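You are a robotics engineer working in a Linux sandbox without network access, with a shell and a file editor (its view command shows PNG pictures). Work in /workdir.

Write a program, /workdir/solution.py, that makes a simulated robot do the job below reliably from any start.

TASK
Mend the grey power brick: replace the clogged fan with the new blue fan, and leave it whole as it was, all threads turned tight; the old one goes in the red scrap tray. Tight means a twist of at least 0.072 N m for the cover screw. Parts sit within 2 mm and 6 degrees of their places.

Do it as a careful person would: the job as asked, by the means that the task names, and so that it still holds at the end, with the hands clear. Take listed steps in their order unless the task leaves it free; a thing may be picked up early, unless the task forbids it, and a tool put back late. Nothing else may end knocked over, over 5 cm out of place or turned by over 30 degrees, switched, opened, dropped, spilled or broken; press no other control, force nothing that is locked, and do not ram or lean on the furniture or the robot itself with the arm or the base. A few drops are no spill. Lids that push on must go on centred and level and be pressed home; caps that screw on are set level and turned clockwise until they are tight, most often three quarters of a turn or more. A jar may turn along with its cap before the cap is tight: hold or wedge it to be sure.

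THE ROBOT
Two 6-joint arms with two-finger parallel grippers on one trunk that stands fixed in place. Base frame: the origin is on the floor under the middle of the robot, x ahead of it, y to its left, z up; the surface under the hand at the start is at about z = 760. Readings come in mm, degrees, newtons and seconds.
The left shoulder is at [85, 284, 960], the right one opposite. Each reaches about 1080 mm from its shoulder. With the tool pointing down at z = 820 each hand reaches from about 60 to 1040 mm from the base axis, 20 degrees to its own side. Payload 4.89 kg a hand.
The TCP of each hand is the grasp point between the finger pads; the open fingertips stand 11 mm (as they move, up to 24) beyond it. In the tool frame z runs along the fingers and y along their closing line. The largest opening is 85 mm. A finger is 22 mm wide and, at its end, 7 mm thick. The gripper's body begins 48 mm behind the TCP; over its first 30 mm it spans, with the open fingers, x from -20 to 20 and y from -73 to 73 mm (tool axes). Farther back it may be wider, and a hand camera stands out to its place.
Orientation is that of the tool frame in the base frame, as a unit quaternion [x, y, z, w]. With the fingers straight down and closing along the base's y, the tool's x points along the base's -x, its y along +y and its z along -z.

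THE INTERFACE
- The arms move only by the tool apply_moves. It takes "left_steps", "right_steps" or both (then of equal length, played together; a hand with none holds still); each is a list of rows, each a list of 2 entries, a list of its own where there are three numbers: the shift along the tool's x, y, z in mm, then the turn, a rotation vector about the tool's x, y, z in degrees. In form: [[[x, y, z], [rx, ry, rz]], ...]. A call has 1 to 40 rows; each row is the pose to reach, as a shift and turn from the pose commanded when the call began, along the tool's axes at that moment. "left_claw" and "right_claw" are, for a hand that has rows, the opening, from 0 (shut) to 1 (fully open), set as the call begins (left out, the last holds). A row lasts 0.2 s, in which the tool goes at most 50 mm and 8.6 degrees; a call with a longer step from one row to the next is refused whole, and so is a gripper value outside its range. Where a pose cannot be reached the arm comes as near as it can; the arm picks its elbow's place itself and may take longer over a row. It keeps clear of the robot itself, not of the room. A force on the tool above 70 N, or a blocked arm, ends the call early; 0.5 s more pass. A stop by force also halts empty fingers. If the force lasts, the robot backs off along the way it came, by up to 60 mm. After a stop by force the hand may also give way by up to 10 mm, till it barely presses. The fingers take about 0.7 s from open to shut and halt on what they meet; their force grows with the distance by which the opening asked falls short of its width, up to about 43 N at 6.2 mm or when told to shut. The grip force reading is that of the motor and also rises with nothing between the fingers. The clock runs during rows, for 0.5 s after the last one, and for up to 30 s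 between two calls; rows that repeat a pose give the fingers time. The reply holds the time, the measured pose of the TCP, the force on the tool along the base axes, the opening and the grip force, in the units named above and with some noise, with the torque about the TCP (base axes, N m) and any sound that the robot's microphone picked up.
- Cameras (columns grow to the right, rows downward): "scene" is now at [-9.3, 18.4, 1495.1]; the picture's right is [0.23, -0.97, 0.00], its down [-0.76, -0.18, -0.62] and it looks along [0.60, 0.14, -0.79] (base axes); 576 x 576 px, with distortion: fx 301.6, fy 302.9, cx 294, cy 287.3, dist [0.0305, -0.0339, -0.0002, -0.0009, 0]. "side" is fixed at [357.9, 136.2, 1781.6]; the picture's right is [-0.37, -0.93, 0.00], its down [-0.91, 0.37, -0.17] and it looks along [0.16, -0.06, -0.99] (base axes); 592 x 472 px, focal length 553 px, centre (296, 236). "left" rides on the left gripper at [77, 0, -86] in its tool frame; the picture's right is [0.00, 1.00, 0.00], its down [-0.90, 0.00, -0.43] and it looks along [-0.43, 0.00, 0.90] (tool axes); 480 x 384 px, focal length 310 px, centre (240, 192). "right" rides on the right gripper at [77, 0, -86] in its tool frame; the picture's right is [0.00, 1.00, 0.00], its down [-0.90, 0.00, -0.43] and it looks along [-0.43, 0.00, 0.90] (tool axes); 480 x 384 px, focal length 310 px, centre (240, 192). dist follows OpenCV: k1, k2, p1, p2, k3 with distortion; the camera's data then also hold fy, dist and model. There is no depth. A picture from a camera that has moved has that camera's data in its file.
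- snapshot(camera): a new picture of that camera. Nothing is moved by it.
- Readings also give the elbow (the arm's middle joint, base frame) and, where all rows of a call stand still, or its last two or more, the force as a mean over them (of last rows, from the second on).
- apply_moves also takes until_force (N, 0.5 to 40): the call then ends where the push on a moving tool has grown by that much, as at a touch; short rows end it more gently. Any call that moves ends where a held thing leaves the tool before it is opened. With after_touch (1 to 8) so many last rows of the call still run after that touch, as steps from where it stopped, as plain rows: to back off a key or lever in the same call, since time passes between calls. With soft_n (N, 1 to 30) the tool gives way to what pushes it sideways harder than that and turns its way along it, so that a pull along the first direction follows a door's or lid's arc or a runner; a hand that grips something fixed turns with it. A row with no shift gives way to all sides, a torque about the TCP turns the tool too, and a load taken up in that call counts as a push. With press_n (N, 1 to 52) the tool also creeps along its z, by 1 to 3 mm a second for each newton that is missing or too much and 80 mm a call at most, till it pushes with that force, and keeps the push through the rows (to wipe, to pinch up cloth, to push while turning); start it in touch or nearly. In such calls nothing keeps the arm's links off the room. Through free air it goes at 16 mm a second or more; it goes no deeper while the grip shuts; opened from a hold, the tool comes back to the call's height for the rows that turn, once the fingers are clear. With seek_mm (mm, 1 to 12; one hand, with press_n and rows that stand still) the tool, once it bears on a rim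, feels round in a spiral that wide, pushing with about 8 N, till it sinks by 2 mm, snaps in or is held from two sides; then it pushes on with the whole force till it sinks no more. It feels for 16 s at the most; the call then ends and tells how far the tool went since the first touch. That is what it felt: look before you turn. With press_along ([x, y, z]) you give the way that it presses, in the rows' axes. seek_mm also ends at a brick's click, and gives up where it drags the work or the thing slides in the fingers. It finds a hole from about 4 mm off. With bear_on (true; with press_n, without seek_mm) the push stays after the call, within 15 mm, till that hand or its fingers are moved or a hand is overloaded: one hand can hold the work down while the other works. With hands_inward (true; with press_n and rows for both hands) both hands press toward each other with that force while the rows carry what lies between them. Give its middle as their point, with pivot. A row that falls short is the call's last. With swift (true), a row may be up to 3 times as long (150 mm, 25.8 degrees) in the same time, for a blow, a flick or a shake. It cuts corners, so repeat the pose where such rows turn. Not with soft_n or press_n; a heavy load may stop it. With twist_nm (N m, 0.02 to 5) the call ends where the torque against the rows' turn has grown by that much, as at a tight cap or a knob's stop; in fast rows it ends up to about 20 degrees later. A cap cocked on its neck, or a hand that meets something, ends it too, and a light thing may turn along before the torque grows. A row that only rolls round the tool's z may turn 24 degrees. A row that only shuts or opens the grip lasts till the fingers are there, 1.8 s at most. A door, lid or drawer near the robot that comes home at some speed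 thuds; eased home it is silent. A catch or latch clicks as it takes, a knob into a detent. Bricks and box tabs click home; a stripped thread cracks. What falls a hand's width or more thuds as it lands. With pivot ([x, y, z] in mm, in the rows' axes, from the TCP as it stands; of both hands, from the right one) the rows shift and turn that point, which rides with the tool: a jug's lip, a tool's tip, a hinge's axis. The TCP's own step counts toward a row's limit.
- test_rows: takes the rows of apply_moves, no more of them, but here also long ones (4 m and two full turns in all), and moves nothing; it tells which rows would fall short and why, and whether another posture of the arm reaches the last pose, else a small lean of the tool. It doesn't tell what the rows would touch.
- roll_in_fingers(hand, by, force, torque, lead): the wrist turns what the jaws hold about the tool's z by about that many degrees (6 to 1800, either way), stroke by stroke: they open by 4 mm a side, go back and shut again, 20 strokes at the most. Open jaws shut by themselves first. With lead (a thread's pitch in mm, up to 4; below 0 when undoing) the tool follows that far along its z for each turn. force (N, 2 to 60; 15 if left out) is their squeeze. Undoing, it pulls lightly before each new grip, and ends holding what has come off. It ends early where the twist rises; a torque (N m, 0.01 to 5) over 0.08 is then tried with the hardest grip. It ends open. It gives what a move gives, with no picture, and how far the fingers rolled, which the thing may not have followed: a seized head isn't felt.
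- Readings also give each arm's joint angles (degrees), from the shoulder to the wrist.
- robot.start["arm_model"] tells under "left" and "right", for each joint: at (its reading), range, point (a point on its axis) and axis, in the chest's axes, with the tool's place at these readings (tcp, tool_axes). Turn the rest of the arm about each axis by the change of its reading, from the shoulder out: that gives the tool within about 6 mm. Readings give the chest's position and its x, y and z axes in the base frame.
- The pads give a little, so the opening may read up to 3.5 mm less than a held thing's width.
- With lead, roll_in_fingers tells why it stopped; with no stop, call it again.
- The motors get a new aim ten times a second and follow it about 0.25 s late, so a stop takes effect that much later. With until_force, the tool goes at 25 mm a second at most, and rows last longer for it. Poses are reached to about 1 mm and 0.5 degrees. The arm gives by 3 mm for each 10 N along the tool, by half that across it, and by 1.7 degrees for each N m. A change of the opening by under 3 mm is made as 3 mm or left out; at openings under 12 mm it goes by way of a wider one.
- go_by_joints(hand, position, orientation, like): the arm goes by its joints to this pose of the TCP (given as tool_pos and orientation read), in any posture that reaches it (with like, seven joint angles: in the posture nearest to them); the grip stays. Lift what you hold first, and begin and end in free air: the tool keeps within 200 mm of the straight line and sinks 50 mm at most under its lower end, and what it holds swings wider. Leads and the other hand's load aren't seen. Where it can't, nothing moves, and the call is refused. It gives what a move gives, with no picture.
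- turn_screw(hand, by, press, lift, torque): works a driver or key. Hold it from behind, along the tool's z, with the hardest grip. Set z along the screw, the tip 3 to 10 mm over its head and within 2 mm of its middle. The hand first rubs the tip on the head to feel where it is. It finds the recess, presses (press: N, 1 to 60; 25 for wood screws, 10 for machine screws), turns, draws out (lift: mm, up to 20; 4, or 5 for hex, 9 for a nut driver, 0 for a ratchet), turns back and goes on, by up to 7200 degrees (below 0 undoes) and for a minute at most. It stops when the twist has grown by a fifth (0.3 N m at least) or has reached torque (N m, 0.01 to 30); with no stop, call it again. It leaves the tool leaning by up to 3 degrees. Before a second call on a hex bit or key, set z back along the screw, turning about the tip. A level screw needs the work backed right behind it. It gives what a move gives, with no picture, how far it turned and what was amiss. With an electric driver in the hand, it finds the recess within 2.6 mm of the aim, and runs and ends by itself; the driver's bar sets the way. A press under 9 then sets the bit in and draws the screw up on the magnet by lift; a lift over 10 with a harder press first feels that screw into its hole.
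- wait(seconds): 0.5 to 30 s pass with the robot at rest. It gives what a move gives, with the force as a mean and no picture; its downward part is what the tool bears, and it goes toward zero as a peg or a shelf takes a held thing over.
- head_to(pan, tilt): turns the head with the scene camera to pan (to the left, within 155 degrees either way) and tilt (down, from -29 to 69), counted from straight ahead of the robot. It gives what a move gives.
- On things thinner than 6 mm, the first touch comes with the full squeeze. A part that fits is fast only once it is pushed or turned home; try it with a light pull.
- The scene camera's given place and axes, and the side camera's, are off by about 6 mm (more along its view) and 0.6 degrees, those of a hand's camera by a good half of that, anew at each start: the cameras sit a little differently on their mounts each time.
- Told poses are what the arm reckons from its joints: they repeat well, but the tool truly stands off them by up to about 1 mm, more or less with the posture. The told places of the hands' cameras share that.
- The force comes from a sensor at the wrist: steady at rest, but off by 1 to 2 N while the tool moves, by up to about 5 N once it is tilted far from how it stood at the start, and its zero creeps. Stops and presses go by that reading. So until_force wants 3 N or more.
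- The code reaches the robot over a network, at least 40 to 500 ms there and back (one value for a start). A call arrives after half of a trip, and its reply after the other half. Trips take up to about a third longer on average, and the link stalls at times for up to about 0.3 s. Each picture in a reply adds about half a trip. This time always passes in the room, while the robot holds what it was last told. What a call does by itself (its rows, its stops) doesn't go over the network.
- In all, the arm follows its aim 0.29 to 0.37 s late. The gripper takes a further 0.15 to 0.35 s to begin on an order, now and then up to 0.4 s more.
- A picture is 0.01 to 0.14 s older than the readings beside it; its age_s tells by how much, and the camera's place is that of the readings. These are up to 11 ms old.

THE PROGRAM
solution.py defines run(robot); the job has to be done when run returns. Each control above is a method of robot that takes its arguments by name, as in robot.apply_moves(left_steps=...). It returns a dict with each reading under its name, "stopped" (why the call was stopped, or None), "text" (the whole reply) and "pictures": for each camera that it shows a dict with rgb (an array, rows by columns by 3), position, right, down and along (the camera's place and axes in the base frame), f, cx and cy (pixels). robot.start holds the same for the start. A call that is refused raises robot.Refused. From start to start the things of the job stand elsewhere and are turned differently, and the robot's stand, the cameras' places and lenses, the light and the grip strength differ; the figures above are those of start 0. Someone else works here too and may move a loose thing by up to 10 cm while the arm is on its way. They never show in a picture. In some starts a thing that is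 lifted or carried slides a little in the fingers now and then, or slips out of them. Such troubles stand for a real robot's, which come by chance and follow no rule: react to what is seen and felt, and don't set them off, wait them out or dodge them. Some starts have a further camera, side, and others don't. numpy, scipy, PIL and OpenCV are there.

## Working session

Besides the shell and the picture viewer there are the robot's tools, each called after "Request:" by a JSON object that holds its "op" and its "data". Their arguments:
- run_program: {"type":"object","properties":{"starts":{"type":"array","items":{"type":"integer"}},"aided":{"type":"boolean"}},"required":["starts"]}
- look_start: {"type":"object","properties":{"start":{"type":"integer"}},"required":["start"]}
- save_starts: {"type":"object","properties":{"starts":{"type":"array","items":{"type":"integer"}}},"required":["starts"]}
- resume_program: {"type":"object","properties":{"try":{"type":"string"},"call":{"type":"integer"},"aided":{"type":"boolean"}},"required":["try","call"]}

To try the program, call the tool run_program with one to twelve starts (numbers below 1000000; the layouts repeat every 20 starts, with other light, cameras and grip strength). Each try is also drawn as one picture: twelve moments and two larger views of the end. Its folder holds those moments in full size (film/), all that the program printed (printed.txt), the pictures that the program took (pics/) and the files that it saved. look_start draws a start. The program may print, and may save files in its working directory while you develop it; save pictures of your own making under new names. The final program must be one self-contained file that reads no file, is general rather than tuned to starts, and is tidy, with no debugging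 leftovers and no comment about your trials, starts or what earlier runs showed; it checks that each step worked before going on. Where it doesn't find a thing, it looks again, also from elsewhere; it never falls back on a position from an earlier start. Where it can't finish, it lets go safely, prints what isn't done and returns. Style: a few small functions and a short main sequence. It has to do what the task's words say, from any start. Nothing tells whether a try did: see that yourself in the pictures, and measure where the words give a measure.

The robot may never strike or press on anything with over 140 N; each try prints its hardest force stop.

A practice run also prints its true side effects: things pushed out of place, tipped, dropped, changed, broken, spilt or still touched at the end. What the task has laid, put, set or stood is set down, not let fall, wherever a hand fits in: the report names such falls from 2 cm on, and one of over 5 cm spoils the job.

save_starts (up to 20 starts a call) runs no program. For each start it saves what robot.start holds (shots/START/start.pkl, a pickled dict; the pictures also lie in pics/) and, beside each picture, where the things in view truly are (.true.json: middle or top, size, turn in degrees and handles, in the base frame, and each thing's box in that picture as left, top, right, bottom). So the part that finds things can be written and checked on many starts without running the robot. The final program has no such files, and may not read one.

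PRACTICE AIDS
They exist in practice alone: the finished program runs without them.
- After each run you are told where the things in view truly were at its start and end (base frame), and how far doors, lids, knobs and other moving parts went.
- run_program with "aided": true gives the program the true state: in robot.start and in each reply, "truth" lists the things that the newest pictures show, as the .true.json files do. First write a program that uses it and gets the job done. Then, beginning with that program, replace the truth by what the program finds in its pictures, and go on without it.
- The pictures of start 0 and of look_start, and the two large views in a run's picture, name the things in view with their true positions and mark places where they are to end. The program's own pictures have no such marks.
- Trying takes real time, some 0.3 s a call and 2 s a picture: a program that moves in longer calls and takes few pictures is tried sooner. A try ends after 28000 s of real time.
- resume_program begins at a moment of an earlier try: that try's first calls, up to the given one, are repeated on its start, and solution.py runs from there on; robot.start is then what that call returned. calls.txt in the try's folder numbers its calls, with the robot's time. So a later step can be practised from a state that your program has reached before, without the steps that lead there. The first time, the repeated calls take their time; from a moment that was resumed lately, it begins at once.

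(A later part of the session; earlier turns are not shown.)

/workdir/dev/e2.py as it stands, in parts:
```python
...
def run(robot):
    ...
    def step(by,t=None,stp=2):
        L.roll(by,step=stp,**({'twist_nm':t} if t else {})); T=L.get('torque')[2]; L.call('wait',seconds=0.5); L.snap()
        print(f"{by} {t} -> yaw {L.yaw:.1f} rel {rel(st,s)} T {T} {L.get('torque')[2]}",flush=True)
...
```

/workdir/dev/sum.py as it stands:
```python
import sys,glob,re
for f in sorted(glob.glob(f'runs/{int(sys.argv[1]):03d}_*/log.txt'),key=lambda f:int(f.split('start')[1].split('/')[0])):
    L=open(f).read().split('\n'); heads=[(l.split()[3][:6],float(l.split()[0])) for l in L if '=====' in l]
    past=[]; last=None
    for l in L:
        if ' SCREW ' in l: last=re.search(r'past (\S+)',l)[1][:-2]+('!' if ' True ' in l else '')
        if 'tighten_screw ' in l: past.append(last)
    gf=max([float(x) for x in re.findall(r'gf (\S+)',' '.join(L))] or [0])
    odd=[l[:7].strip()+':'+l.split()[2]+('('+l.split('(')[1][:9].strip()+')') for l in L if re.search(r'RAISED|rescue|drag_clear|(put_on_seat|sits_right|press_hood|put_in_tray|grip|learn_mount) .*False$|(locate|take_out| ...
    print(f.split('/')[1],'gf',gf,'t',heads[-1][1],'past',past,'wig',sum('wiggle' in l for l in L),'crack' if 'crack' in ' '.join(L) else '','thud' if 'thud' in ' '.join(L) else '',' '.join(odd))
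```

Request:
{"op": "run_program", "data": {"starts": [2,3,4,5,6,7,8,9], "aided": true}}

```text
start 2: the program ran to its end; ended at 1010 s after 464 calls; force stops 0; side effects: none; picture: runs/038_start2/film.png
truly, at the start (base frame, mm): grey power brick middle [867.0, 87.0, 777.0], turned -92.0 degrees; new blue fan middle [773.0, -10.0, 765.0], turned -68.0 degrees; brick cover middle [867.0, 87.0, 797.0], turned -92.0 degrees; cover screw middle [850.0, 164.0, 799.0], turned -92.0 degrees; cover screw middle [890.0, 163.0, 799.0], turned -92.0 degrees; cover screw middle [844.0, 12.0, 799.0], turned -92.0 degrees; cover screw middle [884.0, 11.0, 799.0], turned -92.0 degrees; scrap top [772.0, -166.0, 764.0], turned -103.0 degrees; cross screwdriver middle [761.0, 152.0, 775.0], turned -79.0 degrees; red scrap tray middle [772.0, -166.0, 771.0], turned -103.0 degrees
truly, at the end (base frame, mm): grey power brick middle [868.0, 88.0, 777.0], turned -92.0 degrees; new blue fan middle [867.0, 53.0, 795.0], turned -92.0 degrees; brick cover middle [867.0, 88.0, 797.0], turned -92.0 degrees; cover screw middle [850.0, 164.0, 799.0], turned 124.0 degrees; cover screw middle [890.0, 163.0, 799.0], turned 176.0 degrees; cover screw middle [845.0, 12.0, 799.0], turned 116.0 degrees; cover screw middle [885.0, 11.0, 799.0], turned 113.0 degrees; clogged fan middle [778.0, -167.0, 769.0], turned 168.0 degrees; scrap top [772.0, -166.0, 764.0], turned -103.0 degrees; cross screwdriver middle [761.0, 152.0, 775.0], turned -79.0 degrees; laptop power button middle [1077.0, 49.0, 769.0], slid to -0.0 (shut 0.0, open 2.0); red scrap tray middle [772.0, -166.0, 771.0], turned -103.0 degrees; parts dish middle [1015.0, 360.0, 770.0], turned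 -90.0 degrees; laptop middle [1141.0, 211.0, 768.0], turned -138.0 degrees; laptop lid middle [1238.0, 103.0, 881.0], turned to 108.1 degrees (shut 0.0, open 125.0)
truly, parts that move: laptop lid turns from 0 (shut) to 125 (open) degrees: 108.1 at the start, 108.1 to 108.1 on the way, 108.1 at the end; laptop power button slides from 0 (shut) to 2 (open) mm: -0 at the start, -0 to -0 on the way, -0 at the end
done 1006.6 real 1717

start 3: the program ran to its end; ended at 1194 s after 463 calls; force stops 0; side effects: none; picture: runs/038_start3/film.png
truly, at the start (base frame, mm): grey power brick middle [711.0, 136.0, 777.0], turned -106.0 degrees; new blue fan middle [575.0, -18.0, 765.0], turned -77.0 degrees; brick cover middle [711.0, 136.0, 797.0], turned -106.0 degrees; cover screw middle [714.0, 214.0, 799.0], turned -106.0 degrees; cover screw middle [752.0, 203.0, 799.0], turned -106.0 degrees; cover screw middle [671.0, 69.0, 799.0], turned -106.0 degrees; cover screw middle [709.0, 57.0, 799.0], turned -106.0 degrees; scrap top [406.0, -106.0, 764.0], turned 129.0 degrees; red scrap tray middle [406.0, -106.0, 771.0], turned 129.0 degrees; laptop power button middle [725.0, -161.0, 769.0], slid to -0.0 (shut 0.0, open 2.0); cleaning cloth middle [552.0, -343.0, 761.0], its own corners [[540.0, -229.0, 761.0], [442.0, -352.0, 761.0], [563.0, -453.0, 761.0], [661.0, -330.0, 761.0]], 100% lying open; laptop lid middle [878.0, -237.0, 881.0], turned to 108.1 degrees (shut 0.0, open 125.0); cross screwdriver middle [518.0, 129.0, 775.0], turned -135.0 degrees; pen middle [647.0, -435.0, 765.0], turned -127.0 degrees
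truly, at the end (base frame, mm): grey power brick middle [738.0, 140.0, 777.0], turned -61.0 degrees; new blue fan middle [755.0, 110.0, 795.0], turned -61.0 degrees; brick cover middle [738.0, 141.0, 797.0], turned -62.0 degrees; cover screw middle [684.0, 197.0, 799.0], turned 80.0 degrees; cover screw middle [719.0, 217.0, 799.0], turned 155.0 degrees; cover screw middle [757.0, 64.0, 799.0], turned 148.0 degrees; cover screw middle [792.0, 83.0, 799.0], turned 23.0 degrees; clogged fan middle [405.0, -106.0, 769.0], turned 39.0 degrees; scrap top [406.0, -106.0, 764.0], turned 129.0 degrees; cross screwdriver middle [518.0, 129.0, 775.0], turned -135.0 degrees; parts dish middle [902.0, 103.0, 770.0], turned -135.0 degrees; laptop middle [885.0, -92.0, 768.0], turned 177.0 degrees
truly, parts that move: laptop power button slides from 0 (shut) to 2 (open) mm: -0 at the start, -0 to -0 on the way, -0 at the end; laptop lid turns from 0 (shut) to 125 (open) degrees: 108.1 at the start, 108.1 to 108.1 on the way, 108.1 at the end; blower rotor turns from 0 (shut) to 360 (open) degrees: -0 at the start, -0 to -0 on the way, -0 at the end; stapler arm turns from 0 (shut) to 9 (open) degrees: -0 at the start, -0 to -0 on the way, -0 at the end
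done 1189.5 real 1947

start 4: the program ran to its end; ended at 815 s after 377 calls; force stops 0; side effects: none; picture: runs/038_start4/film.png
truly, at the start (base frame, mm): grey power brick middle [865.0, 138.0, 777.0], turned -101.0 degrees; new blue fan middle [851.0, -44.0, 765.0], turned 31.0 degrees; brick cover middle [865.0, 138.0, 797.0], turned -101.0 degrees; cover screw middle [860.0, 216.0, 799.0], turned -101.0 degrees; cover screw middle [899.0, 209.0, 799.0], turned -101.0 degrees; cover screw middle [832.0, 67.0, 799.0], turned -101.0 degrees; cover screw middle [871.0, 60.0, 799.0], turned -101.0 degrees; scrap top [793.0, -221.0, 764.0], turned -70.0 degrees; cross screwdriver middle [733.0, -28.0, 775.0], turned -96.0 degrees; red scrap tray middle [793.0, -221.0, 771.0], turned -70.0 degrees
truly, at the end (base frame, mm): grey power brick middle [762.0, 415.0, 777.0], turned -100.0 degrees; new blue fan middle [756.0, 380.0, 795.0], turned -100.0 degrees; brick cover middle [762.0, 414.0, 800.0], turned -101.0 degrees; cover screw middle [756.0, 493.0, 802.0], turned 101.0 degrees; cover screw middle [795.0, 486.0, 802.0], turned 101.0 degrees; cover screw middle [728.0, 344.0, 802.0], turned 76.0 degrees; cover screw middle [771.0, 331.0, 803.0], turned 96.0 degrees; clogged fan middle [794.0, -219.0, 769.0], turned -161.0 degrees; scrap top [793.0, -221.0, 764.0], turned -70.0 degrees; red scrap tray middle [793.0, -221.0, 771.0], turned -70.0 degrees; cross screwdriver middle [733.0, -28.0, 775.0], turned -96.0 degrees
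truly, parts that move: laptop lid turns from 0 (shut) to 125 (open) degrees: 108.1 at the start, 108.1 to 108.1 on the way, 108.1 at the end; blower rotor turns from 0 (shut) to 360 (open) degrees: -0 at the start, -0 to -0 on the way, -0 at the end; laptop power button slides from 0 (shut) to 2 (open) mm: -0 at the start, -0 to -0 on the way, -0 at the end
FAILED in close_up 803.6 Trouble('the open case is not to be seen')

start 5: the program ran to its end; ended at 920 s after 364 calls; force stops 0; side effects: none; picture: runs/038_start5/film.png
truly, at the start (base frame, mm): grey power brick middle [689.0, 75.0, 777.0], turned -146.0 degrees; new blue fan middle [450.0, 20.0, 765.0], turned -134.0 degrees; brick cover middle [689.0, 75.0, 797.0], turned -146.0 degrees; cover screw middle [741.0, 134.0, 799.0], turned -146.0 degrees; cover screw middle [763.0, 101.0, 799.0], turned -146.0 degrees; cover screw middle [615.0, 49.0, 799.0], turned -146.0 degrees; cover screw middle [637.0, 16.0, 799.0], turned -146.0 degrees; scrap top [395.0, -113.0, 764.0], turned -110.0 degrees; cross screwdriver middle [576.0, 91.0, 775.0], turned -138.0 degrees; red scrap tray middle [395.0, -113.0, 771.0], turned -110.0 degrees; cleaning cloth middle [552.0, -343.0, 761.0], its own corners [[540.0, -229.0, 761.0], [442.0, -352.0, 761.0], [563.0, -453.0, 761.0], [661.0, -330.0, 761.0]], 100% lying open; laptop lid middle [878.0, -237.0, 881.0], turned to 108.1 degrees (shut 0.0, open 125.0); pen middle [647.0, -435.0, 765.0], turned -127.0 degrees
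truly, at the end (base frame, mm): grey power brick middle [689.0, 69.0, 777.0], turned -147.0 degrees; new blue fan middle [660.0, 50.0, 795.0], turned -147.0 degrees; brick cover middle [690.0, 68.0, 797.0], turned -147.0 degrees; cover screw middle [742.0, 127.0, 799.0], turned 51.0 degrees; cover screw middle [764.0, 93.0, 799.0], turned 79.0 degrees; cover screw middle [615.0, 44.0, 799.0], turned 48.0 degrees; cover screw middle [636.0, 11.0, 799.0], turned 123.0 degrees; clogged fan middle [397.0, -111.0, 769.0], turned 162.0 degrees; scrap top [395.0, -113.0, 764.0], turned -110.0 degrees; parts dish middle [902.0, 103.0, 770.0], turned -135.0 degrees; cross screwdriver middle [576.0, 91.0, 775.0], turned -138.0 degrees; laptop middle [885.0, -92.0, 768.0], turned 177.0 degrees; laptop power button middle [725.0, -161.0, 769.0], slid to -0.0 (shut 0.0, open 2.0); laptop lid middle [878.0, -237.0, 881.0], turned to 108.1 degrees (shut 0.0, open 125.0); kitchen scale tare button middle [438.0, -827.0, 719.0], slid to -0.0 (shut 0.0, open 2.0)
truly, parts that move: laptop lid turns from 0 (shut) to 125 (open) degrees: 108.1 at the start, 108.1 to 108.1 on the way, 108.1 at the end; kitchen scale tare button slides from 0 (shut) to 2 (open) mm: -0 at the start, -0 to -0 on the way, -0 at the end; laptop power button slides from 0 (shut) to 2 (open) mm: -0 at the start, -0 to -0 on the way, -0 at the end; stapler arm turns from 0 (shut) to 9 (open) degrees: -0 at the start, -0 to -0 on the way, -0 at the end; blower rotor turns from 0 (shut) to 360 (open) degrees: -0 at the start, -0 to -0 on the way, -0 at the end
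done 916.1 real 1624

start 6: the program ran to its end; ended at 702 s after 303 calls; force stops 0; side effects: none; picture: runs/038_start6/film.png
truly, at the start (base frame, mm): grey power brick middle [766.0, 213.0, 777.0], turned -135.0 degrees; new blue fan middle [562.0, 24.0, 765.0], turned 148.0 degrees; brick cover middle [766.0, 213.0, 797.0], turned -135.0 degrees; cover screw middle [806.0, 281.0, 799.0], turned -135.0 degrees; cover screw middle [834.0, 253.0, 799.0], turned -135.0 degrees; cover screw middle [698.0, 174.0, 799.0], turned -135.0 degrees; cover screw middle [726.0, 146.0, 799.0], turned -135.0 degrees; scrap top [444.0, -111.0, 764.0], turned -101.0 degrees; red scrap tray middle [444.0, -111.0, 771.0], turned -101.0 degrees; laptop power button middle [761.0, -126.0, 769.0], slid to -0.0 (shut 0.0, open 2.0); cleaning cloth middle [588.0, -308.0, 761.0], its own corners [[576.0, -194.0, 761.0], [477.0, -317.0, 761.0], [598.0, -417.0, 761.0], [697.0, -294.0, 761.0]], 100% lying open; cross screwdriver middle [593.0, 150.0, 775.0], turned -138.0 degrees; laptop lid middle [913.0, -202.0, 881.0], turned to 108.1 degrees (shut 0.0, open 125.0); pen middle [682.0, -399.0, 765.0], turned -127.0 degrees
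truly, at the end (base frame, mm): grey power brick middle [775.0, 206.0, 777.0], turned -132.0 degrees; new blue fan middle [751.0, 181.0, 795.0], turned -132.0 degrees; brick cover middle [733.0, 322.0, 770.0], turned -134.0 degrees; air hood middle [927.0, 275.0, 765.0], turned -132.0 degrees; clogged fan middle [441.0, -109.0, 769.0], turned 168.0 degrees; scrap top [444.0, -111.0, 764.0], turned -101.0 degrees; parts dish middle [937.0, 138.0, 770.0], turned -135.0 degrees; yellow cloth middle [1049.0, 488.0, 774.0], its own corners [[1107.0, 529.0, 761.0], [1024.0, 518.0, 761.0], [955.0, 399.0, 761.0], [1157.0, 477.0, 761.0]], 26% lying open; base cover middle [1183.0, 206.0, 800.0], turned -138.0 degrees; power brick middle [1178.0, 202.0, 780.0], turned -138.0 degrees; cross screwdriver middle [593.0, 150.0, 775.0], turned -138.0 degrees; laptop middle [921.0, -56.0, 768.0], turned 177.0 degrees; blower rotor middle [1223.0, 124.0, 772.0], turned to -0.0 degrees (shut 0.0, open 360.0); large blower middle [1227.0, 126.0, 773.0], turned -138.0 degrees; cross screwdriver middle [1303.0, 238.0, 773.0], turned -74.0 degrees; kitchen scale tare button middle [473.0, -791.0, 719.0], slid to -0.0 (shut 0.0, open 2.0)
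truly, parts that move: laptop power button slides from 0 (shut) to 2 (open) mm: -0 at the start, -0 to -0 on the way, -0 at the end; laptop lid turns from 0 (shut) to 125 (open) degrees: 108.1 at the start, 108.1 to 108.1 on the way, 108.1 at the end; kitchen scale tare button slides from 0 (shut) to 2 (open) mm: -0 at the start, -0 to -0 on the way, -0 at the end; blower rotor turns from 0 (shut) to 360 (open) degrees: -0 at the start, -0 to -0 on the way, -0 at the end; stapler arm turns from 0 (shut) to 9 (open) degrees: -0 at the start, -0 to -0 on the way, -0 at the end
FAILED in close_up 691.6 Trouble('the left arm is blocked')

start 7: the program ran to its end; ended at 892 s after 340 calls; force stops 0; side effects: none; picture: runs/038_start7/film.png
truly, at the start (base frame, mm): grey power brick middle [705.0, 126.0, 777.0], turned -130.0 degrees; new blue fan middle [582.0, -4.0, 765.0], turned -5.0 degrees; brick cover middle [705.0, 126.0, 797.0], turned -130.0 degrees; cover screw middle [739.0, 197.0, 799.0], turned -130.0 degrees; cover screw middle [770.0, 171.0, 799.0], turned -130.0 degrees; cover screw middle [641.0, 81.0, 799.0], turned -130.0 degrees; cover screw middle [672.0, 55.0, 799.0], turned -130.0 degrees; scrap top [349.0, -82.0, 764.0], turned -137.0 degrees; cross screwdriver middle [577.0, 140.0, 775.0], turned -145.0 degrees; cleaning cloth middle [552.0, -343.0, 761.0], its own corners [[540.0, -229.0, 761.0], [442.0, -352.0, 761.0], [563.0, -453.0, 761.0], [661.0, -330.0, 761.0]], 100% lying open; red scrap tray middle [349.0, -82.0, 771.0], turned -137.0 degrees; laptop lid middle [878.0, -237.0, 881.0], turned to 108.1 degrees (shut 0.0, open 125.0); pen middle [647.0, -435.0, 765.0], turned -127.0 degrees
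truly, at the end (base frame, mm): grey power brick middle [704.0, 121.0, 777.0], turned -132.0 degrees; new blue fan middle [681.0, 95.0, 795.0], turned -132.0 degrees; brick cover middle [704.0, 121.0, 797.0], turned -133.0 degrees; cover screw middle [740.0, 191.0, 799.0], turned 16.0 degrees; cover screw middle [770.0, 164.0, 799.0], turned 80.0 degrees; cover screw middle [638.0, 78.0, 799.0], turned -38.0 degrees; cover screw middle [668.0, 51.0, 799.0], turned -55.0 degrees; clogged fan middle [351.0, -83.0, 769.0], turned 135.0 degrees; scrap top [349.0, -82.0, 764.0], turned -137.0 degrees; parts dish middle [902.0, 103.0, 770.0], turned -135.0 degrees; cross screwdriver middle [577.0, 140.0, 775.0], turned -145.0 degrees; laptop middle [885.0, -92.0, 768.0], turned 177.0 degrees; kitchen scale tare button middle [438.0, -827.0, 719.0], slid to -0.0 (shut 0.0, open 2.0); laptop lid middle [878.0, -237.0, 881.0], turned to 108.1 degrees (shut 0.0, open 125.0); base cover middle [1147.0, 170.0, 800.0], turned -139.0 degrees
truly, parts that move: laptop lid turns from 0 (shut) to 125 (open) degrees: 108.1 at the start, 108.1 to 108.1 on the way, 108.1 at the end; kitchen scale tare button slides from 0 (shut) to 2 (open) mm: -0 at the start, -0 to -0 on the way, -0 at the end; laptop power button slides from 0 (shut) to 2 (open) mm: -0 at the start, -0 to -0 on the way, -0 at the end; blower rotor turns from 0 (shut) to 360 (open) degrees: -0 at the start, -0 to -0 on the way, -0 at the end
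done 888.6 real 1512

start 8: the program ran to its end; ended at 828 s after 340 calls; force stops 0; side effects: none; picture: runs/038_start8/film.png
truly, at the start (base frame, mm): grey power brick middle [697.0, 204.0, 777.0], turned -155.0 degrees; new blue fan middle [558.0, 110.0, 765.0], turned -110.0 degrees; brick cover middle [697.0, 204.0, 797.0], turned -155.0 degrees; cover screw middle [757.0, 254.0, 799.0], turned -155.0 degrees; cover screw middle [774.0, 218.0, 799.0], turned -155.0 degrees; cover screw middle [620.0, 189.0, 799.0], turned -155.0 degrees; cover screw middle [637.0, 153.0, 799.0], turned -155.0 degrees; scrap top [459.0, 33.0, 764.0], turned -36.0 degrees; red scrap tray middle [459.0, 33.0, 771.0], turned -36.0 degrees; cross screwdriver middle [548.0, 196.0, 775.0], turned -132.0 degrees; cleaning cloth middle [588.0, -237.0, 761.0], its own corners [[576.0, -123.0, 761.0], [477.0, -246.0, 761.0], [598.0, -347.0, 761.0], [697.0, -224.0, 761.0]], 100% lying open
truly, at the end (base frame, mm): grey power brick middle [695.0, 204.0, 777.0], turned -156.0 degrees; new blue fan middle [664.0, 190.0, 795.0], turned -156.0 degrees; brick cover middle [695.0, 204.0, 797.0], turned -156.0 degrees; cover screw middle [756.0, 253.0, 799.0], turned 100.0 degrees; cover screw middle [773.0, 217.0, 799.0], turned -82.0 degrees; cover screw middle [618.0, 191.0, 799.0], turned 56.0 degrees; cover screw middle [634.0, 155.0, 799.0], turned -134.0 degrees; clogged fan middle [459.0, 32.0, 769.0], turned -126.0 degrees; scrap top [459.0, 33.0, 764.0], turned -36.0 degrees; parts dish middle [937.0, 209.0, 770.0], turned -135.0 degrees; cross screwdriver middle [548.0, 196.0, 775.0], turned -132.0 degrees; laptop middle [920.0, 14.0, 768.0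], turned 177.0 degrees; laptop lid middle [913.0, -131.0, 881.0], turned to 108.1 degrees (shut 0.0, open 125.0); kitchen scale tare button middle [473.0, -721.0, 719.0], slid to -0.0 (shut 0.0, open 2.0)
truly, parts that move: kitchen scale tare button slides from 0 (shut) to 2 (open) mm: -0 at the start, -0 to -0 on the way, -0 at the end; laptop lid turns from 0 (shut) to 125 (open) degrees: 108.1 at the start, 108.1 to 108.1 on the way, 108.1 at the end; laptop power button slides from 0 (shut) to 2 (open) mm: -0 at the start, -0 to -0 on the way, -0 at the end
done 824.8 real 1415

start 9: the program ran to its end; ended at 971 s after 386 calls; force stops 0; side effects: none; picture: runs/038_start9/film.png
truly, at the start (base frame, mm): grey power brick middle [634.0, 10.0, 777.0], turned -141.0 degrees; new blue fan middle [456.0, -27.0, 765.0], turned -103.0 degrees; brick cover middle [634.0, 10.0, 797.0], turned -141.0 degrees; cover screw middle [681.0, 73.0, 799.0], turned -141.0 degrees; cover screw middle [706.0, 42.0, 799.0], turned -141.0 degrees; scrap top [404.0, -150.0, 764.0], turned -101.0 degrees; cleaning cloth middle [553.0, -343.0, 761.0], its own corners [[540.0, -229.0, 761.0], [442.0, -352.0, 761.0], [563.0, -452.0, 761.0], [661.0, -330.0, 761.0]], 100% lying open; laptop lid middle [878.0, -237.0, 881.0], turned to 108.1 degrees (shut 0.0, open 125.0); pen middle [647.0, -435.0, 765.0], turned -127.0 degrees; stapler arm middle [749.0, -454.0, 801.0], turned to -0.0 degrees (shut 0.0, open 9.0); laptop power button middle [726.0, -161.0, 769.0], slid to -0.0 (shut 0.0, open 2.0); stapler middle [750.0, -452.0, 776.0], turned -123.0 degrees; red scrap tray middle [404.0, -150.0, 771.0], turned -101.0 degrees; cross screwdriver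 middle [593.0, 139.0, 775.0], turned -104.0 degrees; laptop middle [885.0, -92.0, 768.0], turned 177.0 degrees
truly, at the end (base frame, mm): grey power brick middle [634.0, 4.0, 777.0], turned -141.0 degrees; new blue fan middle [607.0, -17.0, 795.0], turned -141.0 degrees; brick cover middle [635.0, 4.0, 797.0], turned -141.0 degrees; cover screw middle [681.0, 67.0, 799.0], turned -34.0 degrees; cover screw middle [706.0, 36.0, 799.0], turned -139.0 degrees; cover screw middle [563.0, -28.0, 799.0], turned -47.0 degrees; cover screw middle [588.0, -59.0, 799.0], turned -50.0 degrees; clogged fan middle [401.0, -150.0, 769.0], turned 169.0 degrees; scrap top [404.0, -150.0, 764.0], turned -101.0 degrees; cross screwdriver middle [593.0, 139.0, 775.0], turned -104.0 degrees; laptop power button middle [726.0, -161.0, 769.0], slid to -0.0 (shut 0.0, open 2.0); parts dish middle [902.0, 103.0, 770.0], turned -135.0 degrees; laptop middle [885.0, -92.0, 768.0], turned 177.0 degrees; laptop lid middle [878.0, -237.0, 881.0], turned to 108.1 degrees (shut 0.0, open 125.0); kitchen scale tare button middle [438.0, -827.0, 719.0], slid to -0.0 (shut 0.0, open 2.0)
truly, parts that move: laptop lid turns from 0 (shut) to 125 (open) degrees: 108.1 at the start, 108.1 to 108.1 on the way, 108.1 at the end; stapler arm turns from 0 (shut) to 9 (open) degrees: -0 at the start, -0 to -0 on the way, -0 at the end; laptop power button slides from 0 (shut) to 2 (open) mm: -0 at the start, -0 to -0 on the way, -0 at the end; blower rotor turns from 0 (shut) to 360 (open) degrees: -0 at the start, -0 to -0 on the way, -0 at the end; kitchen scale tare button slides from 0 (shut) to 2 (open) mm: -0 at the start, -0 to -0 on the way, -0 at the end
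done 967.7 real 1653
```

```bash
cd /workdir; python dev/sum.py 38
```

```text
038_start2 gf 40.5 t 1009.9 past ['4', '3', '5!', '5!'] wig 0   485.1:put_on_seat(left)  ->) 570.5:press_hood()  -> Fal) 570.5:put_on_seat(left)  ->) 573.4:rescue(fan hood))
038_start3 gf 44.4 t 1193.3 past ['2', '2!', '7!', '5!'] wig 5   453.6:take_out(cover)  -) 603.0:grip(left new) 603.0:pick_up(new fan l) 605.3:rescue(new fan)) 701.4:press_hood()  -> Fal) 701.4:put_on_seat(left)  ->) 704.6:rescue(fan hood))
038_start4 gf 32.5 t 803.6 past [] wig 2   632.1:put_on_seat(left)  ->) 658.2:locate(left open) 803.6:search(open case)
038_start5 gf 32.4 t 919.9 past ['-7', '10', '3', '13'] wig 0   435.2:put_on_seat(left)  ->)
038_start6 gf 31.3 t 701.4 past [] wig 0   401.2:take_out(fan hood)) 517.3:locate(left new) 531.9:locate(right new) 636.7:press_hood()  -> Fal) 636.7:put_on_seat(left)  ->) 639.7:rescue(fan hood)) 691.6:carry(left [926) 691.6:put_aside(left left)
038_start7 gf 32.4 t 892.0 past ['-8', '-6', '2', '-1'] wig 0   
038_start8 gf 33.5 t 828.0 past ['-6', '-1', '1', '2'] wig 0   
038_start9 gf 40.5 t 971.2 past ['30!', '0!', '7', '2'] wig 2   327.8:carry(left [738) 327.8:put_aside(left) RAI) 330.9:rescue(cover)  -) 347.6:drag_clear(left cove) 347.6:pick_up(cover lef) 361.9:drag_clear(left cove) 361.9:pick_up(cover lef) 376.2:drag_clear(left cove) 376.2:pick_up(cover lef) 594.0:pick_up(cover lef) 597.2:rescue(cover)  -)
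```

```bash
cd /workdir && for s in 7 5 9; do echo == $s; grep -E "SCREW|tighten_screw " runs/038_start$s/log.txt | cut -c14- | sed "s/{'gap': 1.3, 'twist_nm': 0.07}//; s/'twist_nm': //; s/SCREW//; s/gf [0-9.]*//; s/\.0 / /g" | head -$((s==7?16:s==5?17:9)); done
```

```text
== 7
 330  False turned 330 past -34 brick -130 Tz -0.02  z 0.1 
 330  False turned 330 past -65 brick -130 Tz -0.02  z 0.7 
 330  False turned 330 past -95 brick -130 Tz -0.02  z 0.5 
 330  False turned 330 past -125 brick -130 Tz -0.01  z 0.3 
 110 {0.06} True turned 106 past -18 brick -130 Tz -0.04  z 0.5 
 25 {0.085} True turned 6 past -15 brick -130 Tz -0.04  z 0.8 
 45 {0.15} False turned 45 past -8 brick -130 Tz 0.04  z 0.6 
tighten_screw ((76 20))  -> None
 330  False turned 330 past -30 brick -130 Tz -0.04  z 0 
 330  False turned 330 past -61 brick -130 Tz 0  z 0.5 
 330  False turned 330 past -91 brick -130 Tz 0.01  z 0.3 
 330  False turned 330 past -121 brick -131 Tz -0.03  z 1.2 
 110 {0.06} True turned 105 past -15 brick -131 Tz -0.05  z 0.8 
 25 {0.085} True turned 16 past -13 brick -131 Tz -0.06  z 0.6 
 45 {0.15} False turned 44 past -6 brick -131 Tz 0.02  z 0.3 
tighten_screw ((-76 -20))  -> None
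== 5
 330  True turned 15 past 15 brick -146 Tz 0.04  z 1.2 
 330  False turned 329 past -16 brick -146 Tz 0.02  z 0.5 
 330  False turned 330 past -44 brick -146 Tz 0  z 0.8 
 330  False turned 330 past -75 brick -146 Tz 0.02  z 0.8 
 110 {0.06} False turned 110 past 34 brick -146 Tz 0  z 0.7 
 110 {0.06} False turned 110 past 144 brick -146 Tz 0.01  z 0.6 
 110 {0.06} False turned 110 past -106 brick -146 Tz 0.02  z 0.1 
 110 {0.06} True turned 84 past -22 brick -146 Tz -0.01  z 0.1 
 25 {0.085} True turned 12 past -12 brick -146 Tz -0.02  z 0.3 
 45 {0.15} False turned 45 past -7 brick -146 Tz 0.06  z 0.4 
tighten_screw ((76 20))  -> None
 330  False turned 330 past -40 brick -146 Tz 0.01  z 0.4 
 330  False turned 330 past -72 brick -146 Tz 0.02  z 0.9 
 330  False turned 330 past -102 brick -146 Tz 0.02  z 0.6 
 330  False turned 330 past -132 brick -146 Tz 0  z 0.5 
 110 {0.06} False turned 110 past -22 brick -146 Tz 0.02  z 0.4 
 110 {0.06} True turned 25 past -1 brick -146 Tz -0.01  z 0.4 
== 9
 330  False turned 330 past -29 brick -140 Tz 0.02  z 0 
 330  False turned 330 past -63 brick -141 Tz 0.02  z 1.2 
 330  False turned 330 past -93 brick -141 Tz 0.03  z 0 
 330  False turned 330 past -124 brick -141 Tz 0.02  z 0.9 
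 110 {0.06} False turned 110 past -14 brick -141 Tz 0.03  z 0.8 
 110 {0.06} True turned 28 past 14 brick -141 Tz -0.04  z 0.3 
 25 {0.085} True turned 18 past 19 brick -141 Tz -0.03  z 0.3 
 45 {0.15} True turned 38 past 30 brick -141 Tz 0  z 0.3 
tighten_screw ((76 20))  -> None
```

```bash
cd /workdir && cat > dev/lg.sh <<'E'
#!/bin/bash
# lg.sh run_start t0 t1 [all]
awk -v a=$2 -v b=$3 '$1+0>=a && $1+0<=b' /workdir/runs/$1/log.txt | { if [ -z "$4" ]; then grep -vE '    mv|    pic|  match|  refine|UNDO|SCREW'; else grep -vE '  match'; fi; } | sed -E "s/ +/ /g; s/ 0\. 0\. \]/]/g; s/ -?0\. -?0\. \]/]/g; s/stopped in row/STOP/; s/\((left|right) hand\): the//; s/'//g; s/(left|right)_claw/claw/" | cut -c1-${W:-170}
E
chmod +x dev/lg.sh; grep "=====" runs/038_start3/log.txt | cut -c1-95; dev/lg.sh 038_start3 425 460; dev/lg.sh 038_start3 585 610
```

```text
   0.0 #0    ===== survey real 0 
  51.2 #37   ===== make_room real 50 wer brick [711.0, 136.0, 777.0] -106.0 0 |  blue fan [575.
  51.2 #37   ===== get_bearings real 50 wer brick [711.0, 136.0, 777.0] -106.0 0 |  blue fan [5
  82.6 #57   ===== undo_screws real 88 wer brick [711.0, 136.0, 777.0] -106.0 0 |  blue fan [57
 328.8 #133  ===== open_up real 569 wer brick [711.0, 137.0, 777.0] -105.0 0 |  blue fan [575.0
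 537.9 #222  ===== scrap_old_fan real 925 wer brick [736.0, 143.0, 777.0] -61.0 0 |  blue fan [
 577.1 #239  ===== fit_new_fan real 963 wer brick [736.0, 143.0, 777.0] -61.0 0 |  blue fan [57
 651.3 #281  ===== close_up real 1032 wer brick [736.0, 143.0, 777.0] -61.0 0 |  blue fan [753.
 859.5 #377  ===== tighten_screws real 1314 wer brick [738.0, 140.0, 777.0] -59.0 0 |  blue fan
1189.5 #461  ===== put_brick_back real 1947 wer brick [738.0, 140.0, 777.0] -61.0 0 |  blue fan
1193.3 #463  ===== end wer brick [738.0, 140.0, 777.0] -61.0 0 |  blue fan [755.0, 110.0, 795.0
 425.7 #175 undo_screw ((76 -20) 1) -> None
 431.8 #179 locate (left power brick [712.75 136.77 807.72 259.31]) -> [697.65 142.38 807.72 270.9]
 441.4 #182 feel_down (left 831.93) -> 0.17
 452.2 #187 comes_up () -> True
 453.6 #188 undo_screw ((-76 20) 1) -> None
 453.6 #188 take_out (cover) -> None
 591.8 #248 locate (left new fan [545.39 -23.38 769.72 9.]) {unsure: True} -> [575.27 -17.93 769.72 13.06]
 591.8 #248 search (new fan) -> (left [575.27 -17.93 769.72 13.06])
 591.8 #249 read_way_round (new fan [575.27 -17.93 769.72 13.06]) -> [575.27 -17.93 769.72 283.06]
 603.0 #253 grip (left new fan [575.27 -17.93 769.72 283.06] -76.94) -> False
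 603.0 #253 pick_up (new fan left [754.11 111.82 799.72 299.17]) -> None
 605.3 #255 rescue (new fan) -> None
```

```bash
cd /workdir && grep -E "UNDO|comes_up" runs/038_start3/log.txt | awk '{print $1,$3,$9,$10,$11,$12,$13,$14, $NF}' | head -30; dev/lg.sh 038_start3 331 360 all | head -30;  dev/lg.sh 038_start3 593 603.1 all
```

```text
101.3 UNDO past 31.0 brick -106.0 Tz 0.0 0.7
110.4 UNDO past 61.0 brick -106.0 Tz -0.01 0.7
119.3 UNDO past 89.0 brick -106.0 Tz -0.01 1.3
128.6 UNDO past 121.0 brick -106.0 Tz 0.0 1.5
137.7 UNDO past 152.0 brick -106.0 Tz 0.0 0.4
141.8 comes_up       True
162.7 UNDO past 32.0 brick -106.0 Tz 0.01 0.7
171.7 UNDO past 63.0 brick -106.0 Tz 0.0 1.2
181.1 UNDO past 94.0 brick -106.0 Tz 0.0 0.9
190.2 UNDO past 126.0 brick -105.0 Tz -0.01 1.7
199.4 UNDO past 153.0 brick -105.0 Tz 0.01 0.7
203.5 comes_up       True
224.2 UNDO past 31.0 brick -105.0 Tz 0.01 1.0
233.4 UNDO past 60.0 brick -105.0 Tz 0.0 1.5
242.5 UNDO past 90.0 brick -105.0 Tz 0.0 1.3
251.8 UNDO past 123.0 brick -105.0 Tz 0.0 1.7
260.9 UNDO past 152.0 brick -105.0 Tz 0.01 0.6
265.6 comes_up       True
286.1 UNDO past 33.0 brick -105.0 Tz 0.0 0.9
295.1 UNDO past 63.0 brick -105.0 Tz 0.01 1.7
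304.2 UNDO past 94.0 brick -105.0 Tz 0.0 1.1
313.2 UNDO past 124.0 brick -105.0 Tz 0.0 1.1
322.5 UNDO past 155.0 brick -105.0 Tz 0.01 0.5
327.2 comes_up       True
370.4 UNDO past 70.0 brick -103.0 Tz 0.01 0.4
374.5 comes_up       True
395.0 UNDO past 67.0 brick -101.0 Tz 0.01 0.9
399.1 comes_up       True
420.2 UNDO past 71.0 brick -89.0 Tz 0.01 0.8
424.3 comes_up       True
 332.6 #134 mv l 10 {swift: 1, claw: 1.0} [752.3, 126.7, 872.4] j7 -2.5 F [-0.1, 0.6, -0.1] Tz 0.01 op 85.2 gf 0.1 
 332.6 #135 pic left 170_left.png
 332.6 #135 refine (power brick [711.36 137.2 807.72 255.01]) -> (0.95 [711.53 137.36 807.85 254.94])
 332.6 #135 locate (left power brick [711.36 137.2 807.72 255.01]) -> [711.53 137.36 807.72 254.94]
 336.4 #136 mv l 6 {swift: 1, claw: 0.847} [711.8, 136.7, 871.7] j7 87.7 F [1.0, 0.2, 0.3] Tz 0.01 op 72.5 gf 0.1 
 339.7 #137 mv l 11 {until_force: 8} [710.9, 137.5, 817.1] j7 87.5 F [0.0, 0.0, 0.3] Tz 0.03 op 72.5 gf 0.2 
 342.1 #138 mv l 1 {claw: 0.0} [711.0, 137.5, 817.4] j7 87.5 F [-0.2, 0.1, 3.0] Tz 0.05 op 58.0 gf 44.3 
 342.1 #138 grip (left cover [711.53 137.36 807.72 254.94] 74.94) -> True
 345.4 #139 mv l 11 [710.7, 137.5, 838.3] j7 87.5 F [0.3, -0.4, -1.5] Tz 0.01 op 58.0 gf 43.5 
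 347.1 #140 mv l 3 {until_force: 8} [710.7, 137.9, 823.2] j7 87.4 F [0.8, 0.0, -0.2] Tz 0.02 op 58.0 gf 44.0 
 349.9 #141 mv l 10 {until_force: 4} [710.9, 137.4, 817.7] j7 87.5 F [0.3, 0.0, 0.2] Tz 0.02 op 58.0 gf 43.5 STOP 10  force on the tool changed by as much as was asked; t
 349.9 #141 feel_down (left 817.40) -> 0.30
 352.2 #142 mv l 4 {claw: 0.847} [711.5, 137.5, 872.6] j7 87.4 F [0.4, 0.3, -0.8] Tz 0.02 op 72.0 gf 0.1 
 354.8 #143 mv l 6 {swift: 1, claw: 1.0} [752.6, 126.8, 872.8] j7 -2.5 F [0.4, 0.1, 0.1] Tz 0.01 op 84.8 gf 0.0 
 354.8 #144 pic left 180_left.png
 354.8 #144 refine (power brick [711.53 137.36 807.72 254.94]) -> (0.99 [711.1 136.93 807.89 254.92])
 354.8 #144 locate (left power brick [711.53 137.36 807.72 254.94]) -> [711.1 136.93 807.72 254.92]
 359.7 #145 mv l 10 {swift: 1, claw: 0.176} [710.7, 58.2, 845.7] j7 -164.8 F [0.1, -0.1, 0.0] Tz 0.02 op 15.2 gf 0.0 
 595.2 #250 mv l 2 {claw: 0.635} [574.8, -17.7, 837.6] j7 -47.7 F [0.5, 0.3, 0.1] Tz -0.01 op 54.5 gf 0.0 
 598.5 #251 mv l 11 {until_force: 8} [575.1, -18.2, 783.9] j7 -48.3 F [0.8, 0.2, 1.3] Tz 0.0 op 54.5 gf 0.1 
 600.4 #252 mv l 1 {claw: 0.0} [574.9, -17.7, 783.9] j7 -47.9 F [0.5, -0.1, 0.0] Tz 0.0 op 0.0 gf 34.0 
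 603.0 #253 mv l 4 {claw: 0.635} [574.6, -17.6, 838.8] j7 -48.1 F [0.6, 0.3, -0.3] Tz -0.01 op 54.8 gf 0.0 
 603.0 #253 grip (left new fan [575.27 -17.93 769.72 283.06] -76.94) -> False
 603.0 #253 pick_up (new fan left [754.11 111.82 799.72 299.17]) -> None
```

```bash
cd /workdir && grep "=====" runs/038_start4/log.txt | cut -c1-75 | sed -n '2,3p'; dev/lg.sh 038_start4 600 632.1 all | grep -v refine; python - <<'E'
import cv2,numpy as np
a=cv2.imread('/workdir/runs/038_start4/map_make_room.png'); b=cv2.imread('/workdir/runs/038_start6/map_close_up.png'); c=cv2.imread('/workdir/runs/038_start9/map_scrap_old_fan.png')
cv2.imwrite('/workdir/dev/a.png',cv2.resize(np.hstack([a,b,c]),None,fx=2,fy=2,interpolation=0))
E
```

```text
  41.0 #35   ===== make_room real 44 wer brick [865.0, 138.0, 777.0] -101.0
  41.0 #35   ===== get_bearings real 44 wer brick [865.0, 138.0, 777.0] -10
 601.0 #307 mv l 6 {swift: 1, claw: 1.0} [907.7, 127.7, 853.9] j7 0.4 F [0.4, 1.4, 0.3] Tz 0.0 op 85.0 gf 0.0 
 601.0 #308 pic left 351_left.png
 601.0 #308 locate (left open case [866.21 135.58 788.92 259.75]) -> [867.55 133.35 788.92 260.11]
 603.2 #309 mv l 3 {swift: 1} [815.1, 190.8, 845.7] j7 -3.5 F [1.5, 0.4, -0.4] Tz 0.01 op 85.0 gf 0.1 
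 603.2 #310 pic left 354_left.png
 603.2 #310 locate (left cover [773.41 197.79 780.22 259.64]) -> [773.61 197.99 780.22 259.63]
 603.2 #311 pic left 355_left.png
 603.2 #311 read_way_round (cover [773.61 197.99 780.22 259.63]) -> [773.61 197.99 780.22 259.63]
 606.4 #312 mv l 6 {swift: 1, claw: 0.847} [773.7, 197.7, 844.3] j7 86.7 F [1.8, 0.4, 0.3] Tz 0.0 op 72.4 gf 0.0 
 609.3 #313 mv l 11 {until_force: 8} [773.3, 198.4, 789.1] j7 86.6 F [0.2, 1.1, 0.4] Tz 0.0 op 72.4 gf 0.0 
 611.5 #314 mv l 1 {claw: 0.0} [773.2, 198.2, 789.5] j7 86.5 F [0.7, 0.0, 0.7] Tz 0.02 op 58.1 gf 31.0 
 611.5 #314 grip (left cover [773.61 197.99 780.22 259.63] 79.63) -> True
 613.2 #315 mv l 5 [773.4, 198.3, 836.9] j7 86.7 F [0.5, 0.6, -0.3] Tz 0.0 op 58.1 gf 31.4 
 613.2 #315 pick_up (cover left [866.21 135.58 807.22 259.75]) -> left
 614.4 #317 pic left 361_left.png
 614.4 #317 measure_load (left) -> True
 616.3 #318 mv l 4 [867.6, 132.4, 837.8] j7 90.7 F [1.4, 0.9, -0.4] Tz 0.0 op 58.1 gf 31.3 
 616.3 #318 carry (left [867.55 133.35 807.22 260.11]) -> 816.49
 617.5 #320 pic left 364_left.png
 617.5 #320 measure_load (left) -> True
 618.8 #321 mv l 1 [867.9, 134.2, 837.8] j7 90.6 F [1.0, 0.7, -0.6] Tz 0.01 op 58.1 gf 30.8 
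 618.8 #321 carry (left [867.55 133.35 807.22 260.11]) -> 816.44
 620.4 #322 mv l 4 {until_force: 8} [867.4, 133.3, 821.9] j7 90.6 F [1.6, 0.7, 0.9] Tz 0.0 op 58.1 gf 30.8 
 622.7 #323 mv l 10 {until_force: 4} [867.5, 133.6, 818.5] j7 90.7 F [0.9, 0.1, 2.2] Tz -0.01 op 58.1 gf 31.5 STOP 8  force on the tool changed by as much as was asked; t
 622.7 #323 feel_down (left 816.44) -> 2.06
 626.7 #324 mv l 16 {press_n: 3.5} [867.1, 133.7, 818.0] j7 91.0 F [0.8, 0.1, 3.2] Tz 0.04 op 58.1 gf 31.2 
 626.7 #324 wiggle (left 0.70 0.70) -> None
 630.6 #325 mv l 16 {press_n: 3.5} [868.1, 133.5, 813.7] j7 90.9 F [1.3, 0.3, -2.1] Tz 0.03 op 58.4 gf 31.7 
 630.6 #325 wiggle (left 1.20 1.20) -> None
 632.1 #326 mv l 3 [867.5, 133.6, 836.9] j7 90.8 F [0.5, 0.4, -5.9] Tz -0.01 op 58.8 gf 31.9 
 632.1 #326 put_on_seat (left) -> False
 632.1 #326 free_spot (cover (left left)) -> [773.42 197.81 780.22 260.11]
```

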